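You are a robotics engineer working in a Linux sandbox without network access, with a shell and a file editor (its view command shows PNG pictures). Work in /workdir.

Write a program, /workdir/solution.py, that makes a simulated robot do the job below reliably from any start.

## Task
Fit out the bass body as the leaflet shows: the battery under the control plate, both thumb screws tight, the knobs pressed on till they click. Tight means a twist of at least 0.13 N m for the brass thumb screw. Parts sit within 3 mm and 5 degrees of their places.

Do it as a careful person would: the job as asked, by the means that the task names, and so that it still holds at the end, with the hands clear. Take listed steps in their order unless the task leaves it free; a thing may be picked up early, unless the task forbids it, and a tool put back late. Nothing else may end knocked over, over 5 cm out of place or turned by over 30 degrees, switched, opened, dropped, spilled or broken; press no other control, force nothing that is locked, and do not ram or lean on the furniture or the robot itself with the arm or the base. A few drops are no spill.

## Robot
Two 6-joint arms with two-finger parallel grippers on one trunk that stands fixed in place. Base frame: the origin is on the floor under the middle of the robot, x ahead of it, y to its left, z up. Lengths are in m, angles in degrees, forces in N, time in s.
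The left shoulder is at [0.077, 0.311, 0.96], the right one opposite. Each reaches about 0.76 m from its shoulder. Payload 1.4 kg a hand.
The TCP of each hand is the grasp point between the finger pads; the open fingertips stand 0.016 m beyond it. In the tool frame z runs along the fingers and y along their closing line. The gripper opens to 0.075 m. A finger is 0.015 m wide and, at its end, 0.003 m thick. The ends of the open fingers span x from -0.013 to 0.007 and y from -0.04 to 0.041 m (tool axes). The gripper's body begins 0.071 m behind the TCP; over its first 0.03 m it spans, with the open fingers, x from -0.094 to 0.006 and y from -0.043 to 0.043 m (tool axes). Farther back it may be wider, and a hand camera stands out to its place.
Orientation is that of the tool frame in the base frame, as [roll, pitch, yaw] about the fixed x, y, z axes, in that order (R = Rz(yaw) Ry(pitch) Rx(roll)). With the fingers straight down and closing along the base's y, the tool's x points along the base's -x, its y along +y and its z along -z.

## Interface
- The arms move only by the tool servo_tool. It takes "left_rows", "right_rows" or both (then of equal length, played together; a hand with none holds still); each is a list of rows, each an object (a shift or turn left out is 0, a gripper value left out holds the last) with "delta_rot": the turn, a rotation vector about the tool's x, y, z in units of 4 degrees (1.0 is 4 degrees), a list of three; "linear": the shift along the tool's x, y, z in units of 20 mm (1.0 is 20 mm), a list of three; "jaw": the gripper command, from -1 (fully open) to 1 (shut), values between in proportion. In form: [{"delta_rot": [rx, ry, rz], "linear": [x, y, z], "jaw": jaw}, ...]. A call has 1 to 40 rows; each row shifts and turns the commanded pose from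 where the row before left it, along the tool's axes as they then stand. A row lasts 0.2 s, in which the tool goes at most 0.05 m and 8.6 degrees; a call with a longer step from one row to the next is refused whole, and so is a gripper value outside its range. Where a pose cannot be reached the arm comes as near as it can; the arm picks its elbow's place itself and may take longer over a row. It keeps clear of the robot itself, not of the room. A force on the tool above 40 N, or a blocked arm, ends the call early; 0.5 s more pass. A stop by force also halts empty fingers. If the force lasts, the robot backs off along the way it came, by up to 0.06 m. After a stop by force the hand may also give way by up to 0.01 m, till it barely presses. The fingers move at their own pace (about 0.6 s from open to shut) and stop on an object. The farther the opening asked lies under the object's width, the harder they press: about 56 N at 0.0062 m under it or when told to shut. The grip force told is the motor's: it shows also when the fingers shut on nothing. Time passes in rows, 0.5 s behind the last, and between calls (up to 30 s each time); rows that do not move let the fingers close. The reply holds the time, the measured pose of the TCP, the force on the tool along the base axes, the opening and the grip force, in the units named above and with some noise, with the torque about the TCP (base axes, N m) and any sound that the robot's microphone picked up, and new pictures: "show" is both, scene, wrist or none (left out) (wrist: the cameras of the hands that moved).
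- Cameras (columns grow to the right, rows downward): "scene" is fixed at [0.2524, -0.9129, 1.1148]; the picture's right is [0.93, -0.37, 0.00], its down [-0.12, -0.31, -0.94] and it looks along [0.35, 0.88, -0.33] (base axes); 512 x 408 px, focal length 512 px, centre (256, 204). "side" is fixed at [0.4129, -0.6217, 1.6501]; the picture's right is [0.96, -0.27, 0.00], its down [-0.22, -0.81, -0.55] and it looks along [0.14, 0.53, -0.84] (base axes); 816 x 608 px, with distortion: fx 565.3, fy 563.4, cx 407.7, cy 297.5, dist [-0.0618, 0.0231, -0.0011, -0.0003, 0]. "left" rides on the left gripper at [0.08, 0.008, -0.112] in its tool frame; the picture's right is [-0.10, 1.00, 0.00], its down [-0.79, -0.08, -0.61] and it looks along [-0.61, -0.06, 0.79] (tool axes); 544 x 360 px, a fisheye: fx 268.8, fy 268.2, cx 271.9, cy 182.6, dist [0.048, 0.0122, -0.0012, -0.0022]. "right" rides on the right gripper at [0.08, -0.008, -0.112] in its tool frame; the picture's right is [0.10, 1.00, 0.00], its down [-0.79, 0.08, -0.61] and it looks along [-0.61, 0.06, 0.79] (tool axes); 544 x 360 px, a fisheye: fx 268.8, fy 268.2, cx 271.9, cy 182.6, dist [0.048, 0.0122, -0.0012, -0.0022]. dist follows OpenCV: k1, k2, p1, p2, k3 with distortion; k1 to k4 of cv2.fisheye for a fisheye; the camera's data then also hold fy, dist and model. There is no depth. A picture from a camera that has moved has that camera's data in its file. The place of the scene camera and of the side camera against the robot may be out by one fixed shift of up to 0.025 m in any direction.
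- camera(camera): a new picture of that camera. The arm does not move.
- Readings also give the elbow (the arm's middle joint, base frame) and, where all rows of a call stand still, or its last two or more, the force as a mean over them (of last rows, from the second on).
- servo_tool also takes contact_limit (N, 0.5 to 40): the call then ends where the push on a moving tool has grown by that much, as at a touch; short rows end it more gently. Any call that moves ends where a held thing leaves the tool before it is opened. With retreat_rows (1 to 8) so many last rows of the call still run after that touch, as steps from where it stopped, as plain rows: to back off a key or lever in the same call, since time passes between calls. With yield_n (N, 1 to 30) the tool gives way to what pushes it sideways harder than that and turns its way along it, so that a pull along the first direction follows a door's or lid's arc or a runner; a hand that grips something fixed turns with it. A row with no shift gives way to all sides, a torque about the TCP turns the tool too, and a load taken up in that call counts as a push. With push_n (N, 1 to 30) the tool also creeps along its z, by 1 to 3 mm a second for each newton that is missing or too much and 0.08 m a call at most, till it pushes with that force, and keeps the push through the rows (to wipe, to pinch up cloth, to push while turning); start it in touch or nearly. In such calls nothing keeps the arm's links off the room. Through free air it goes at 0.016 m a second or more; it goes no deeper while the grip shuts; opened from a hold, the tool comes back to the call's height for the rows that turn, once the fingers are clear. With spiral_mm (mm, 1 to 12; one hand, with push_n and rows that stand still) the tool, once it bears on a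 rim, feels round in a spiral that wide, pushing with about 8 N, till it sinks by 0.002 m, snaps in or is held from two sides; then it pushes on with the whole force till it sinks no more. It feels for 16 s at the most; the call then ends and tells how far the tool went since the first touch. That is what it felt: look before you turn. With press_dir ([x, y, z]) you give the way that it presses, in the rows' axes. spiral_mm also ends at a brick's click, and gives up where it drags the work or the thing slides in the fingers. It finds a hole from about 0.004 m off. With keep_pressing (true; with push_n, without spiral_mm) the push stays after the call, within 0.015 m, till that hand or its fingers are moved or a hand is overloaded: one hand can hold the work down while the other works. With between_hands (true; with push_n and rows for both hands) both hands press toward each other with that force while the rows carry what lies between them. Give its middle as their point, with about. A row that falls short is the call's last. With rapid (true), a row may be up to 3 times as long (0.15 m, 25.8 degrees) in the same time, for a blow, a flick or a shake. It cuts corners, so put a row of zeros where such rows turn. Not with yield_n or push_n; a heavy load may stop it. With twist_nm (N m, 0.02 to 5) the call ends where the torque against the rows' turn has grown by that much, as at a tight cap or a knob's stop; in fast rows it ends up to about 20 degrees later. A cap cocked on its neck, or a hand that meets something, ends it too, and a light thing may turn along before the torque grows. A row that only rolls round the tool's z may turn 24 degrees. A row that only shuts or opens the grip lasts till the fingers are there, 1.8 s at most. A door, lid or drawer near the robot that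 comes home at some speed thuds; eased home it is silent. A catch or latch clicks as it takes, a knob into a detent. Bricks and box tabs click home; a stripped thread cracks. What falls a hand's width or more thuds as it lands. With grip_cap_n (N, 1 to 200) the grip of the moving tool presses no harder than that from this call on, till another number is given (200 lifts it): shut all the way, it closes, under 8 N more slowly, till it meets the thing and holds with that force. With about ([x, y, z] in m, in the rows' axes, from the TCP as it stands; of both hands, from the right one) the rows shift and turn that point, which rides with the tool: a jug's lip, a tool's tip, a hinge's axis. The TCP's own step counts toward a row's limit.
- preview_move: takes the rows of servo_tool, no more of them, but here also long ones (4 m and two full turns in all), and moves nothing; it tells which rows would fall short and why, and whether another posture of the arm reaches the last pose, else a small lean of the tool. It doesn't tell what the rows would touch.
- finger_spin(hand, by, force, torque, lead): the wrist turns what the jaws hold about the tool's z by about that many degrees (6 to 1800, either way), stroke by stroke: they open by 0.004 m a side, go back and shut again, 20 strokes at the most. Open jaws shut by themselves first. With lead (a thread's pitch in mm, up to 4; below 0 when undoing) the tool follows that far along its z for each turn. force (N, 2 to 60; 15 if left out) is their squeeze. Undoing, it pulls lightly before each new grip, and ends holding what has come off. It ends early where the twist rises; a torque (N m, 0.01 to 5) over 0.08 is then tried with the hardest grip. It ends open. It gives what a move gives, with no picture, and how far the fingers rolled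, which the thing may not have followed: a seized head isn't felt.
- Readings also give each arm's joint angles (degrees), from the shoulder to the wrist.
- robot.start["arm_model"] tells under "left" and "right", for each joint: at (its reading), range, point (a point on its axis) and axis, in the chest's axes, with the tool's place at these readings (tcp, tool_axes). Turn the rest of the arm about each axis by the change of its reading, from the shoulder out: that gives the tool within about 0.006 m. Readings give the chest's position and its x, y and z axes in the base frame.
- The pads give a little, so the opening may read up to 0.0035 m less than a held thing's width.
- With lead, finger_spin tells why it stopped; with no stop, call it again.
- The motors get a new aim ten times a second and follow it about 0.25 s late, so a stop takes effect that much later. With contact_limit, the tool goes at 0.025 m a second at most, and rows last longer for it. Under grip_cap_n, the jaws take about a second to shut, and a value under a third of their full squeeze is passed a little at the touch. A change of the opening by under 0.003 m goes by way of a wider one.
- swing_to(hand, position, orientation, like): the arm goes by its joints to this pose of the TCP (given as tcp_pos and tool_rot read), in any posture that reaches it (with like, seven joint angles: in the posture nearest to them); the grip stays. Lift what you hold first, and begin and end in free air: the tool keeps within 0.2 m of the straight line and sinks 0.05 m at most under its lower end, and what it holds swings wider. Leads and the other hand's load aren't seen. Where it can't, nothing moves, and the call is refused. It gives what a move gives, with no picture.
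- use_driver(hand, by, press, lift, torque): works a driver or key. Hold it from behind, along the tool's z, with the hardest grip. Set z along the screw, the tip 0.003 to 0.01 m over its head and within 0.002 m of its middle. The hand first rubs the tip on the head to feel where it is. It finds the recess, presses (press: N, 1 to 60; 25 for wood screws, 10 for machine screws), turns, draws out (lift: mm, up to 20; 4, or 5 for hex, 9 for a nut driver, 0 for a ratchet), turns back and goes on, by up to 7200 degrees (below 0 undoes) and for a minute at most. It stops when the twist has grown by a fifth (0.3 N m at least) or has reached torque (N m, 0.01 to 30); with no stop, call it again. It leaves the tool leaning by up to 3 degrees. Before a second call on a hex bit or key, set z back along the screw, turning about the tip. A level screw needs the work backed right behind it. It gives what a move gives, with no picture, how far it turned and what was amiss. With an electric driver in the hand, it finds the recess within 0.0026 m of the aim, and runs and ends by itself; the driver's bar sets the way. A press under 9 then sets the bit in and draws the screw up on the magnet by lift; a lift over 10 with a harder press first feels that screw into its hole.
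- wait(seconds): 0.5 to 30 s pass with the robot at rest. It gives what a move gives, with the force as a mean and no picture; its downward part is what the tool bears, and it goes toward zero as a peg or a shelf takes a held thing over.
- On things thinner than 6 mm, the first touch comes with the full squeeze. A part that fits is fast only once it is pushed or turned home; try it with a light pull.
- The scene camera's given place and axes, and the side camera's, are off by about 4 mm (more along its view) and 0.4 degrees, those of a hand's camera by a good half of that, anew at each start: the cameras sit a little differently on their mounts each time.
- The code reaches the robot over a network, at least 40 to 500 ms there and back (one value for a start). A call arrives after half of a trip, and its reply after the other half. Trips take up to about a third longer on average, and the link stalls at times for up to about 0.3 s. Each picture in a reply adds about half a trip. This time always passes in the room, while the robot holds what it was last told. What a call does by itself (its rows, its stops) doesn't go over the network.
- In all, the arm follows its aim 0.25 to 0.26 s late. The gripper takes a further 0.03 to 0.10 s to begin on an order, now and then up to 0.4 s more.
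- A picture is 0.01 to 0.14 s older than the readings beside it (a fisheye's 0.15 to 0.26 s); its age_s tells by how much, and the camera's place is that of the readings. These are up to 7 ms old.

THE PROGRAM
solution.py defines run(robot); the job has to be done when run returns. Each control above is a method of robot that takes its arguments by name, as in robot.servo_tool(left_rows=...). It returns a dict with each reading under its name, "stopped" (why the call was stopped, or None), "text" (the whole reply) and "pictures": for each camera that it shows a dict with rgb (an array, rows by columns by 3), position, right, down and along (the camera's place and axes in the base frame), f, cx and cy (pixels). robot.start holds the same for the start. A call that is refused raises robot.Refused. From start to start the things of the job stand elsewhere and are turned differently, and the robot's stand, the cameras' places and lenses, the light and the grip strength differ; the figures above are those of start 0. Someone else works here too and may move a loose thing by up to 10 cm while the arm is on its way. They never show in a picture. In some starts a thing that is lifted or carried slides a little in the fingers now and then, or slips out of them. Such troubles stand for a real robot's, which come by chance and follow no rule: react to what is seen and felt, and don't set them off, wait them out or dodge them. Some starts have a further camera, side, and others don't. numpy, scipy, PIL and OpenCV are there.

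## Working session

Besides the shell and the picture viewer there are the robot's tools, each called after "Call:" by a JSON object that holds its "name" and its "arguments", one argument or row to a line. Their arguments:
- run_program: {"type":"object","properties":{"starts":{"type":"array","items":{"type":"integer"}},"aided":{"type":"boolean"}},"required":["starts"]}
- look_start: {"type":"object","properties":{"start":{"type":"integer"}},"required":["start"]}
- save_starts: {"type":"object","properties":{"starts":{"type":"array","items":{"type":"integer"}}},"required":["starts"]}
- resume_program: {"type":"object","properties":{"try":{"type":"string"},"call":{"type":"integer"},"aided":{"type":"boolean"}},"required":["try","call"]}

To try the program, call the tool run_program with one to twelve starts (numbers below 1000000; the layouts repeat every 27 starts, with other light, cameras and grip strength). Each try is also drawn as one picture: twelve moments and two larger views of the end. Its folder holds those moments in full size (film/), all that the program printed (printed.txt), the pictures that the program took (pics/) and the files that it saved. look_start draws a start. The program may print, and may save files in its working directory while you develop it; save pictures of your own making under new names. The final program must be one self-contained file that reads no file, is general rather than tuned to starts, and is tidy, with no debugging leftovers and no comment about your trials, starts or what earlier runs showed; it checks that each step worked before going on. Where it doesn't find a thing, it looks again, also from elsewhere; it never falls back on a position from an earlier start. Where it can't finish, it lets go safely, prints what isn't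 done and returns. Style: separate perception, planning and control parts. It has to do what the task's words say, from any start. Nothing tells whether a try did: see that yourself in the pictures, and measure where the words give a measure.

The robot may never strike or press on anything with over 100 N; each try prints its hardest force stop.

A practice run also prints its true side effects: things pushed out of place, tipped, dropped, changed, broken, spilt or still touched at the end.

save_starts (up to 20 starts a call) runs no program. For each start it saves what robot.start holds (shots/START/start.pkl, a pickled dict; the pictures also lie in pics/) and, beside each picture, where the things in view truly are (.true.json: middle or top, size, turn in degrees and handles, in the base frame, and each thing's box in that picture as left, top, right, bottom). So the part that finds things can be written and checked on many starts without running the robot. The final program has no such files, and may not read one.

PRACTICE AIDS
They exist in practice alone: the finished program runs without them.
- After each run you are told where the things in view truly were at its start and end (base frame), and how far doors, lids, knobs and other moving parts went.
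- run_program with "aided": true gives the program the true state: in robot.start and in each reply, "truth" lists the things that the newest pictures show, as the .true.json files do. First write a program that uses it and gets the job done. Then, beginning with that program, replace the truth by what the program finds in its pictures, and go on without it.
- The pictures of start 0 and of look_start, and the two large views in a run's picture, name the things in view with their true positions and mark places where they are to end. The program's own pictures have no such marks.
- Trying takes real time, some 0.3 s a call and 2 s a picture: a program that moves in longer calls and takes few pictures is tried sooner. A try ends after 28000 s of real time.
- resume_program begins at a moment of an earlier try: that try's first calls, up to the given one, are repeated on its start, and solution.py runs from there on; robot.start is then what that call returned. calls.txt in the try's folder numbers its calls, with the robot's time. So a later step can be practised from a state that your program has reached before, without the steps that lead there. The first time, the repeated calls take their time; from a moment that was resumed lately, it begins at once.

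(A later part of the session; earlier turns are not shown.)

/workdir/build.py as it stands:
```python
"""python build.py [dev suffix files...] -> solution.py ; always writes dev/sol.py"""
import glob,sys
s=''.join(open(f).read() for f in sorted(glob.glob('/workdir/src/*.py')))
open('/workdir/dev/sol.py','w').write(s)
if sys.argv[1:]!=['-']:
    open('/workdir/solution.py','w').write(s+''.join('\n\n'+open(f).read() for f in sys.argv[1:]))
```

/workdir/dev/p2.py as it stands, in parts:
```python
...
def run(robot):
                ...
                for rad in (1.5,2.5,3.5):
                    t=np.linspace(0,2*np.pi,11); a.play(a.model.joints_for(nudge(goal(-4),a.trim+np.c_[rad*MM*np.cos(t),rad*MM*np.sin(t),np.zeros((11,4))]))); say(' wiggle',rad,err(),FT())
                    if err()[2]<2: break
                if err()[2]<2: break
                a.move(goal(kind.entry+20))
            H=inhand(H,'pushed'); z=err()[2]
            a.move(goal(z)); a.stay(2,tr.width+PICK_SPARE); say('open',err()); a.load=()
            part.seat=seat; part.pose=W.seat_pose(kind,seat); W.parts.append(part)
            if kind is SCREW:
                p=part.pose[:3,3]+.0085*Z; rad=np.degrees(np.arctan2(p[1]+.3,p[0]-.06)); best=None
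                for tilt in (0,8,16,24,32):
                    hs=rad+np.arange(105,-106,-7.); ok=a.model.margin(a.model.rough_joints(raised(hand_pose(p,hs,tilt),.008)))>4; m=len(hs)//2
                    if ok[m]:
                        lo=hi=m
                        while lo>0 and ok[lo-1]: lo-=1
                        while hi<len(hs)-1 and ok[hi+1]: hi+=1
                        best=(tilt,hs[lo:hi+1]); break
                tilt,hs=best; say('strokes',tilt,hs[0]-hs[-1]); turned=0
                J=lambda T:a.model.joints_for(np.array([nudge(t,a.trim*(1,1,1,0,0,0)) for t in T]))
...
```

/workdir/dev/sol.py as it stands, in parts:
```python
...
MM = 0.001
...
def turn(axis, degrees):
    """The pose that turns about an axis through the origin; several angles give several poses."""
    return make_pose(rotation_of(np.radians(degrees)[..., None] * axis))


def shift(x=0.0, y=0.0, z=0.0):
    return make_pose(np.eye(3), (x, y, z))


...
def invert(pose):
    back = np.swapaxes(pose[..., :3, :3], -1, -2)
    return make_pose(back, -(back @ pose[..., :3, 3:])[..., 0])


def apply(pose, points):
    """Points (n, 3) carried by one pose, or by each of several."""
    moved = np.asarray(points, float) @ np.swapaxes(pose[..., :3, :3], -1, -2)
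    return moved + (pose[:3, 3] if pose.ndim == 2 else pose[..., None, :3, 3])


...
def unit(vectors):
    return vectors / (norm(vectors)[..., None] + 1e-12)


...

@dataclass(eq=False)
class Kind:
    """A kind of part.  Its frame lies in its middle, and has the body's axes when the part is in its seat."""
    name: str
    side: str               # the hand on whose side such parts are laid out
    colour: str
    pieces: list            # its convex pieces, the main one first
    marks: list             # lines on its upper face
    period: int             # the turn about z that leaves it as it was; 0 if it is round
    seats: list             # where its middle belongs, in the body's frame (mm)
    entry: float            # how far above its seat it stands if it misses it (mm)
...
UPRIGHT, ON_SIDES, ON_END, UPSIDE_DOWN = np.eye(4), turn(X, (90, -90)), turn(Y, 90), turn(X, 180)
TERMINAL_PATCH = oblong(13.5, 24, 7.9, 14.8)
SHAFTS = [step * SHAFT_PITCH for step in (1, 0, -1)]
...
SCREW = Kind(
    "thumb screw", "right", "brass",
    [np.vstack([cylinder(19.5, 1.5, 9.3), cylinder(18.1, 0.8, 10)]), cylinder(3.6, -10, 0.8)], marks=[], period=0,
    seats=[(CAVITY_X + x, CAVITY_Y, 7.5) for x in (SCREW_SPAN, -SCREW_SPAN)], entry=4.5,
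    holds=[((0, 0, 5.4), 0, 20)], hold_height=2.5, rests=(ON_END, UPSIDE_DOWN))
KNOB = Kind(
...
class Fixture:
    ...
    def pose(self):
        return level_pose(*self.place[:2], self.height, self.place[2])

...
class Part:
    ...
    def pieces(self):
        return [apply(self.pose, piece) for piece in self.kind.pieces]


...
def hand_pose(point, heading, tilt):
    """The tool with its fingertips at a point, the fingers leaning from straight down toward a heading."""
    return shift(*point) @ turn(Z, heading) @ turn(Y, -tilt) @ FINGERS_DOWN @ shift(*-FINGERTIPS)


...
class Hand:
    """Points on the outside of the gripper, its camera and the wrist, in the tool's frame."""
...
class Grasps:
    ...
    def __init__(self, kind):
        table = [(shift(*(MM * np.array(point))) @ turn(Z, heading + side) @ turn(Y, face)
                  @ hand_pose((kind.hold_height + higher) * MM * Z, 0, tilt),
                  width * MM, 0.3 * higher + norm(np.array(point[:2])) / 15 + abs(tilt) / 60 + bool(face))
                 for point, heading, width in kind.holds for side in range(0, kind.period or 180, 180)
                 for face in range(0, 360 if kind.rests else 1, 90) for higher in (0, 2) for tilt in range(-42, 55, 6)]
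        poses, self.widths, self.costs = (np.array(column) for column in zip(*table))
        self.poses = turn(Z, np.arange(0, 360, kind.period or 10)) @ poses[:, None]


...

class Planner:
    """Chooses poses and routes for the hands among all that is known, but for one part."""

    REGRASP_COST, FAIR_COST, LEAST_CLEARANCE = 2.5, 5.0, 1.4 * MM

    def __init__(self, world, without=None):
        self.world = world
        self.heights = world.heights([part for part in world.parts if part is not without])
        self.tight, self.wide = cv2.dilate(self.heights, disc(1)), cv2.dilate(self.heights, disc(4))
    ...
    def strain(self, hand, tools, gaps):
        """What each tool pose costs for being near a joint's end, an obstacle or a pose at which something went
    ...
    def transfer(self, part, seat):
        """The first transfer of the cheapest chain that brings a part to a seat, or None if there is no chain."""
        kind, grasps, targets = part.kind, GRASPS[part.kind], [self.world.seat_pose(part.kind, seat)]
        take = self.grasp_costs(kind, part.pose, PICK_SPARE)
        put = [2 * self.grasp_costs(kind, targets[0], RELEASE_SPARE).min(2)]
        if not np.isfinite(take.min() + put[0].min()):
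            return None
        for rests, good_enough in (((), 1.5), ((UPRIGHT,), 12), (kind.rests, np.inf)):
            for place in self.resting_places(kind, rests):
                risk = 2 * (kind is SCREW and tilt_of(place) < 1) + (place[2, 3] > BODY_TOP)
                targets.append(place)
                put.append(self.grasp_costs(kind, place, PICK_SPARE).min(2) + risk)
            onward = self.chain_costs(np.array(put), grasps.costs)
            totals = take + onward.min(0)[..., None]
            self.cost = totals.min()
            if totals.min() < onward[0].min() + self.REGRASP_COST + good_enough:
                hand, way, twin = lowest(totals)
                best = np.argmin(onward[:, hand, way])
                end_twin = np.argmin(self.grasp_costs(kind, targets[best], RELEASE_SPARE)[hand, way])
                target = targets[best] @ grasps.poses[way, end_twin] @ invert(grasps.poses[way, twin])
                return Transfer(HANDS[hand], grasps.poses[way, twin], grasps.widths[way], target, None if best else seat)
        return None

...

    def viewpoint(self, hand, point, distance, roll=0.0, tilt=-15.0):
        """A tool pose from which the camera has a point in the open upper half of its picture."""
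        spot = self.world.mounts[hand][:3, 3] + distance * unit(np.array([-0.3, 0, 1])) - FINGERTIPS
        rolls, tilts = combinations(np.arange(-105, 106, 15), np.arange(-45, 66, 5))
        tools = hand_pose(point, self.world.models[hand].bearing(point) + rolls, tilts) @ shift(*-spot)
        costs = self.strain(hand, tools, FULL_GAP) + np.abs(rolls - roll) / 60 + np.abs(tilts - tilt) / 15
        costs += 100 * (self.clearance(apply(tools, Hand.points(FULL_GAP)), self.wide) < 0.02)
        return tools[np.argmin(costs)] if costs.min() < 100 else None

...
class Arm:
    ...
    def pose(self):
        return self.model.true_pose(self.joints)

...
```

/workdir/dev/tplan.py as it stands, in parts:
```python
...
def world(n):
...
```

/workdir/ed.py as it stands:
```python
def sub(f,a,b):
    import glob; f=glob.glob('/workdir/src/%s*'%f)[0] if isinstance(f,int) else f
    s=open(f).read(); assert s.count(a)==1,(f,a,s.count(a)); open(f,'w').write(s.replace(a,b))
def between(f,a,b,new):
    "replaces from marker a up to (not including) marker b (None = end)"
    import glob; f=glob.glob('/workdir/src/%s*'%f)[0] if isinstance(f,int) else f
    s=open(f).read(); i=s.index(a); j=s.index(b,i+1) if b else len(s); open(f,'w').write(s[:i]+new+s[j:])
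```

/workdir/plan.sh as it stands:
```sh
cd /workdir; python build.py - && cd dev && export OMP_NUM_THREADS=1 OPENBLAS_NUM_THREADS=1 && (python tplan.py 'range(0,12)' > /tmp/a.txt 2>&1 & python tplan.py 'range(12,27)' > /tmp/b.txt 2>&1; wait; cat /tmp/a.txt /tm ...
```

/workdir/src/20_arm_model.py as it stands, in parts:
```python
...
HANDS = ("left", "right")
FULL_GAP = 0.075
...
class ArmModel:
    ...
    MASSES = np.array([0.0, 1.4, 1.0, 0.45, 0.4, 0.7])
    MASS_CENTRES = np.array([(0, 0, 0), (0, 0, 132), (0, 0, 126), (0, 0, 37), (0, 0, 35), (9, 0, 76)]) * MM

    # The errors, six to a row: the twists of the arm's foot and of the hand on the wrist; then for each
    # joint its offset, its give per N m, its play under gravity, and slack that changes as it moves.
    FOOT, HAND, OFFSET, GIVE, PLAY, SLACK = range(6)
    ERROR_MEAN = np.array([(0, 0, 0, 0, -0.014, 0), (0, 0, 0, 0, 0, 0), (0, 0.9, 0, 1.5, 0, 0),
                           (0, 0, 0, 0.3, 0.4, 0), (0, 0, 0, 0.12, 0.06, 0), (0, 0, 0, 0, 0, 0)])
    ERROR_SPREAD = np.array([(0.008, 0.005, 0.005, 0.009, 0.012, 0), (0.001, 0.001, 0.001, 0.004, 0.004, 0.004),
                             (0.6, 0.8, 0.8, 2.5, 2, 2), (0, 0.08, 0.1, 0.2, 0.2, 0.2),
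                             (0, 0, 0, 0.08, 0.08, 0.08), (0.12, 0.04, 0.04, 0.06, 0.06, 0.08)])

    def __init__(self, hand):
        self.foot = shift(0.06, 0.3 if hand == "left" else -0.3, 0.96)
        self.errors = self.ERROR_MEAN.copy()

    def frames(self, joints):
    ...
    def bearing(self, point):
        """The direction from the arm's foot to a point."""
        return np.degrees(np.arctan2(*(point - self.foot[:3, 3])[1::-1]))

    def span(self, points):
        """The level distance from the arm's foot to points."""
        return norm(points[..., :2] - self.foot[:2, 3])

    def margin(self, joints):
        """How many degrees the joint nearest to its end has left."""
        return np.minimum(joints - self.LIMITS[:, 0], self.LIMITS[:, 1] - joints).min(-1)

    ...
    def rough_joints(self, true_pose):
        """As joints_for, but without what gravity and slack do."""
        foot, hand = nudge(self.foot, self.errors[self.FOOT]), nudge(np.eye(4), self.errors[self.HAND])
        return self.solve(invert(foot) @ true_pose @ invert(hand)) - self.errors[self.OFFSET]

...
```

```bash
cd /workdir && python - <<'E'
from ed import *
sub(50,"0.3 * higher +","0.15 * higher ** 2 +")
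sub(50,"for higher in (0, 2) for tilt in range(-42, 55, 6)]","for higher in (0, 2, 4)\n                 for tilt in range(-42, 55, 6)]")
E
python build.py - ; cd dev; python tplan.py '[1,22]' v | head -c 3000;  python tplan.py '[8,15,9,6]' v | grep -E 'battery|screw'
```

```text
1 15s saddle:l 0.0 [r0.48 t0 j6:-87 m30 > r0.46 t0 j6:32 m26]
saddle:l 2.1 [r0.45 t-5 j6:60 m34 > r0.45 t-6 j6:32 m20]
saddle:l 2.0 [r0.43 t0 j6:41 m41 > r0.43 t0 j6:35 m34]
saddle:l 3.2 [r0.20 t-12 j6:3 m43 > r0.42 t-12 j6:33 m19]
cream:l 0.8 [r0.64 t48 j6:21 m23 > r0.59 t48 j6:48 m31]
cream:l 0.8 [r0.57 t23 j6:-19 m18 > r0.53 t23 j6:-37 m35]
long:l 0.1 [r0.36 t6 j6:55 m60 > r0.48 t6 j6:41 m29]
rest:r 0.2 [r0.40 t12 j6:57 m59 > r0.51 t12 j6:40 m21]
battery:r 5.3 [r0.33 t0 j6:-70 m47 > r0.38 t0 j6:90 m27],r 2.8 [r0.38 t12 j6:6 m66 > r0.35 t12 j6:-59 m58]
plate:r 0.5 [r0.58 t30 j6:25 m24 > r0.34 t30 j6:-47 m45]
screw:NOSEAT
screw:r 0.0 [r0.24 t0 j6:89 m28 > r0.29 t0 j6:31 m54]
knob:r 0.0 [r0.40 t0 j6:88 m29 > r0.38 t0 j6:23 m42]
knob:r 0.0 [r0.38 t0 j6:-52 m52 > r0.35 t0 j6:26 m47]
knob:r 0.0 [r0.29 t0 j6:97 m20 > r0.31 t0 j6:28 m52]
22 5s saddle:NOGRASP r0.688,l 0.7 [r0.62 t41 j6:-24 m23 > r0.53 t41 j6:40 m56]
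saddle:l 5.0 [r0.58 t29 j6:2 m29 > r0.60 t30 j6:-3 m19],r 2.0 [r0.28 t0 j6:-14 m53 > r0.43 t0 j6:-52 m37]
saddle:l 2.2 [r0.51 t11 j6:-70 m26 > r0.50 t12 j6:44 m27]
saddle:l 2.1 [r0.39 t6 j6:-91 m26 > r0.49 t6 j6:44 m23]
cream:l 5.3 [r0.52 t0 j6:87 m16 > r0.45 t0 j6:-32 m28],r 0.7 [r0.50 t41 j6:41 m57 > r0.59 t41 j6:19 m45]
cream:l 1.1 [r0.32 t41 j6:71 m39 > r0.61 t41 j6:-30 m26]
long:l 0.7 [r0.41 t41 j6:-11 m43 > r0.55 t41 j6:48 m41]
rest:r 7.6 [r0.67 t53 j6:27 m2 > r0.56 t54 j6:28 m55]
battery:r 2.8 [r0.40 t12 j6:-61 m56 > r0.43 t12 j6:-67 m50]
plate:r 0.6 [r0.60 t36 j6:23 m25 > r0.43 t36 j6:-39 m61]
screw:r 0.0 [r0.49 t0 j6:-54 m22 > r0.50 t0 j6:-77 m20]
screw:r 0.0 [r0.32 t0 j6:19 m58 > r0.36 t0 j6:22 m45]
knob:r 0.3 [r0.54 t17 j6:21 m20 > r0.46 t17 j6:19 m57]
knob:r 0.0 [r0.51 t0 j6:-95 m22 > r0.43 t0 j6:19 m32]
knob:r 0.0 [r0.37 t0 j6:88 m29 > r0.40 t0 j6:20 m39]
battery:r 6.7 [r0.48 t0 j6:44 m24 > r0.46 t0 j6:113 m4]
screw:r 4.9 [r0.43 t0 j6:13 m39 > r0.38 t0 j6:-57 m53],r 1.4 [r0.38 t-23 j6:-47 m30 > r0.51 t65 j6:-23 m45]
screw:r 0.0 [r0.39 t0 j6:36 m48 > r0.39 t0 j6:30 m41]
battery:r 5.7 [r0.49 t6 j6:-24 m20 > r0.39 t6 j6:111 m6]
screw:r 0.7 [r0.63 t41 j6:18 m25 > r0.45 t41 j6:19 m54]
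screw:r 4.4 [r0.27 t36 j6:114 m3 > r0.31 t-54 j6:102 m15]
battery:r 2.8 [r0.42 t12 j6:0 m61 > r0.35 t12 j6:-56 m59]
screw:r 1.6 [r0.29 t36 j6:-56 m28 > r0.41 t-54 j6:94 m23]
screw:r 0.0 [r0.18 t0 j6:-66 m20 > r0.29 t0 j6:35 m55]
battery:r 5.6 [r0.54 t17 j6:-41 m20 > r0.38 t18 j6:-94 m23],r 2.8 [r0.38 t12 j6:86 m31 > r0.45 t12 j6:-49 m50]
screw:NOSEAT
screw:r 0.0 [r0.48 t0 j6:-51 m26 > r0.40 t0 j6:41 m41]
```

```bash
cd /workdir && python - <<'E'
from ed import *
sub(17,"holds=[((0, 0, 5.4), 0, 20)], hold_height=2.5, rests=(ON_END, UPSIDE_DOWN))","holds=[((0, 0, 5.4), 0, 20), ((0, 0, -9.5), 0, 4)], hold_height=2.5, rests=(ON_END, ON_TIP_AND_RIM, UPSIDE_DOWN))")
sub(17,"TERMINAL_PATCH = ","ON_TIP_AND_RIM = turn(Y, 53)\nTERMINAL_PATCH = ")
sub(50,'''        poses, self.widths''','''        if kind is SCREW:
            table = [(pose, width, cost) for pose, width, cost in table if width > 0.01 or pose[2, 2] > 0.6]
        poses, self.widths''')
sub(50,"""alike by the part's symmetry.\"\"\"""","""alike by the part's symmetry.  A screw's shank is held from its end.\"\"\"""")
sub(50,"((), 1.5)","((), 0.7)")
sub(50,'''    def viewpoint''','''    def pull(self, part):
        """For a part that no grasp suits: how to pinch or hook it anyhow and draw it toward a handier distance."""
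        options = [self.pull_with(hand, part) for hand in HANDS]
        cost, pull = min(options, key=lambda option: option[0])
        self.cost = cost
        return pull if np.isfinite(cost) else None

    def pull_with(self, hand, part):
        model, piece = self.world.models[hand], part.pieces[0]
        middle, top = piece.mean(0), piece[:, 2].max()
        way = unit((middle - model.foot[:3, 3]) * (1, 1, 0)) * np.sign(0.4 - model.span(middle))
        count, random = 60000, np.random.default_rng(len(self.world.mishaps))
        headings, tilts, rolls = random.uniform((-70, -40, -110), (70, 80, 110), (count, 3)).T
        tools = hand_pose((0, 0, 0), model.bearing(middle) + headings, tilts) @ turn(Z, rolls)
        gaps = random.choice((0, 0.04, 0.055, FULL_GAP), count)
        tools[:, :3, 3] += middle + random.uniform(-1, 1, (count, 3)) * (part.kind.radius + 0.012) * (1, 1, 0)
        tools[:, 2, 3] += random.uniform(0, top - middle[2] + 0.004, count)
        tools, gaps = (values[model.margin(model.rough_joints(tools)) > 2] for values in (tools, gaps))

        def depth(poses, gaps):
            points = apply(invert(part.pose) @ poses, Hand.points(gaps)[..., Hand.TIPS, :])
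            low, high = part.kind.pieces[0].min(0), part.kind.pieces[0].max(0)
            return np.minimum(points - low, high - points).min(-1).max(-1)

        bites = np.max([depth(shift(*way * step) @ tools, 0.0) for step in (0, 0.006, 0.012, 0.018)], 0, initial=0)
        chosen = np.flatnonzero((bites > 2.5 * MM) & (depth(tools, gaps) < -2.5 * MM))[:3000]
        if not len(chosen):
            return np.inf, None
        costs = self.strain(hand, tools[chosen], gaps[chosen]) + 0.02 / bites[chosen] + (gaps[chosen] == 0)
        best = chosen[np.argmin(costs)]
        return costs.min(), Pull(hand, tools[best], gaps[best], way)

    def viewpoint''')
sub(50,'''class Planner:''','''@dataclass
class Pull:
    """One hand comes down at a pose with a gap between its fingers, shuts them and draws them along a way."""
    hand: str
    tool: np.ndarray
    gap: float
    way: np.ndarray


class Planner:''')
sub(50,'''    SPREAD = ''','''    TIPS = np.flatnonzero(POINTS[:, 2] > -0.005)
    SPREAD = ''')
E
sh plan.sh 'NO|screw'
```

```text
0 8s long:NOGRASP r0.579,pull r0.58 t-27 j6:-75 m39 g55,l0 rest:r4,r2 battery:r5,r3 screw:r10
1 16s battery:r5,r3 screw:r6,r1
4 3s saddle:l5,r2 saddle:NOSEAT saddle:NOSEAT saddle:NOSEAT long:NOSEAT battery:NOSEAT screw:NOSEAT knob:r4,l1
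6 20s battery:r6,r3 screw:r6,r1
7 4s cream:l3,r1 long:NOGRASP r0.695,pull r0.68 t55 j6:24 m19 g75,l1
8 20s long:NOGRASP r0.721,pull r0.71 t-56 j6:-95 m8 g40,l8,r0 battery:r5,r3 screw:r4,r1
13 4s long:NOGRASP r0.549,pull r0.54 t39 j6:-41 m45 g75,l0 rest:r3,l0
14 4s cream:l4,r1 long:NOGRASP r0.662,pull r0.64 t55 j6:24 m40 g75,l1
15 4s long:NOGRASP r0.689,pull r0.66 t44 j6:50 m18 g55,NOGRASP r0.629,pull r0.62 t53 j6:58 m40 g75,l1 battery:r6
16 12s screw:r6,r1
18 6s saddle:NOGRASP r0.733,pull NONE,l5 saddle:NOGRASP r0.672,pull r0.67 t54 j6:13 m24 g55,NOGRASP r0.612,pull r0.63 t39 j6:-31 m18 g75,l5,r2 long:NOGRASP r0.597,pull r0.59 t25 j6:-72 m23 g75,l0 screw:NOGRASP r0.724,pull r0.71 t58 j6:41 m15 g40,r1
20 6s saddle:l6,l2 knob:NOGRASP r0.155,pull r0.17 t-31 j6:43 m44 g40,r0
22 5s saddle:NOGRASP r0.688,pull r0.68 t50 j6:-10 m11 g55,l1 saddle:l5,r2 cream:l5,r1 rest:r8
```

```bash
cd /workdir && grep -h '!' runs/01[12]_start*/trace.txt | sed -E 's/^[0-9]+ +//; s/-?[0-9]+\.?[0-9]*/#/g' | cut -c1-330 | sort | uniq -c | sort -rn | head -20
```

```text
    476 ! servo_tool {"right joints allow a turn about the tool's z of": [#, #]}
    440 ! servo_tool {"left joints allow a turn about the tool's z of": [#, #]}
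    154 ! servo_tool {"right joints allow a turn about the tool's z of": [#, #], 'stops so far': '#, the hardest at # N'}
      8 ! servo_tool {'right hand out of reach, approached as far as the arm can': "row # (row #: the arm would meet the robot's body; short by # m and # degrees)"}
      7 ! servo_tool {'left hand out of reach, approached as far as the arm can': "row # (row #: the arm would meet the robot's body; short by # m and # degrees)"}
      3 ! servo_tool {"right joints allow a turn about the tool's z of": [#, #], 'heard': 'snap', 'stops so far': '#, the hardest at # N'}
      2 ! swing_to {'stops so far': '#, the hardest at # N'}
      2 ! servo_tool {'stopped': 'stopped in row # (right hand): the torque grew by the amount asked; the commanded pose is now the measured one', 'stopped in row # (right hand)': 'the torque grew by the amount asked; the commanded pose is now the measured one'}
      2 ! servo_tool {"right joints allow a turn about the tool's z of": [#, #], 'heard': 'snap'}
      1 ! servo_tool {'stopped': 'stopped in row # (right hand): the force on the tool passed its limit at # N (the readings are from after the stop); the commanded pose is now the measured one', 'stopped in row # (right hand)': 'the force on the tool passed its limit at # N (the readings are from after the stop); the commanded pose is 
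      1 ! servo_tool {'stopped': 'stopped in row # (right hand): the force on the tool passed its limit at # N (the readings are from after the stop); the commanded pose is now the measured one', "right joints allow a turn about the tool's z of": [#, #], 'stops so far': '#, the hardest at # N', 'stopped in row # (right hand)': 'the forc
      1 ! servo_tool {'stopped': 'stopped in row # (left hand): the force on the tool passed its limit at # N (the readings are from after the stop); the commanded pose is now the measured one', 'stopped in row # (left hand)': 'the force on the tool passed its limit at # N (the readings are from after the stop); the commanded pose is no
      1 ! finger_spin {'stopped': 'the jaws are shut, and hold nothing', 'stops so far': '#, the hardest at # N', 'fingers rolled': #, 'strokes': #}
      1 ! finger_spin {'stopped': 'the jaws are shut, and hold nothing', 'fingers rolled': #, 'strokes': #}
      1 ! finger_spin {'stopped': 'the force on the tool changed by as much as was asked; the commanded pose is now the measured one', 'fingers rolled': #, 'strokes': #}
```

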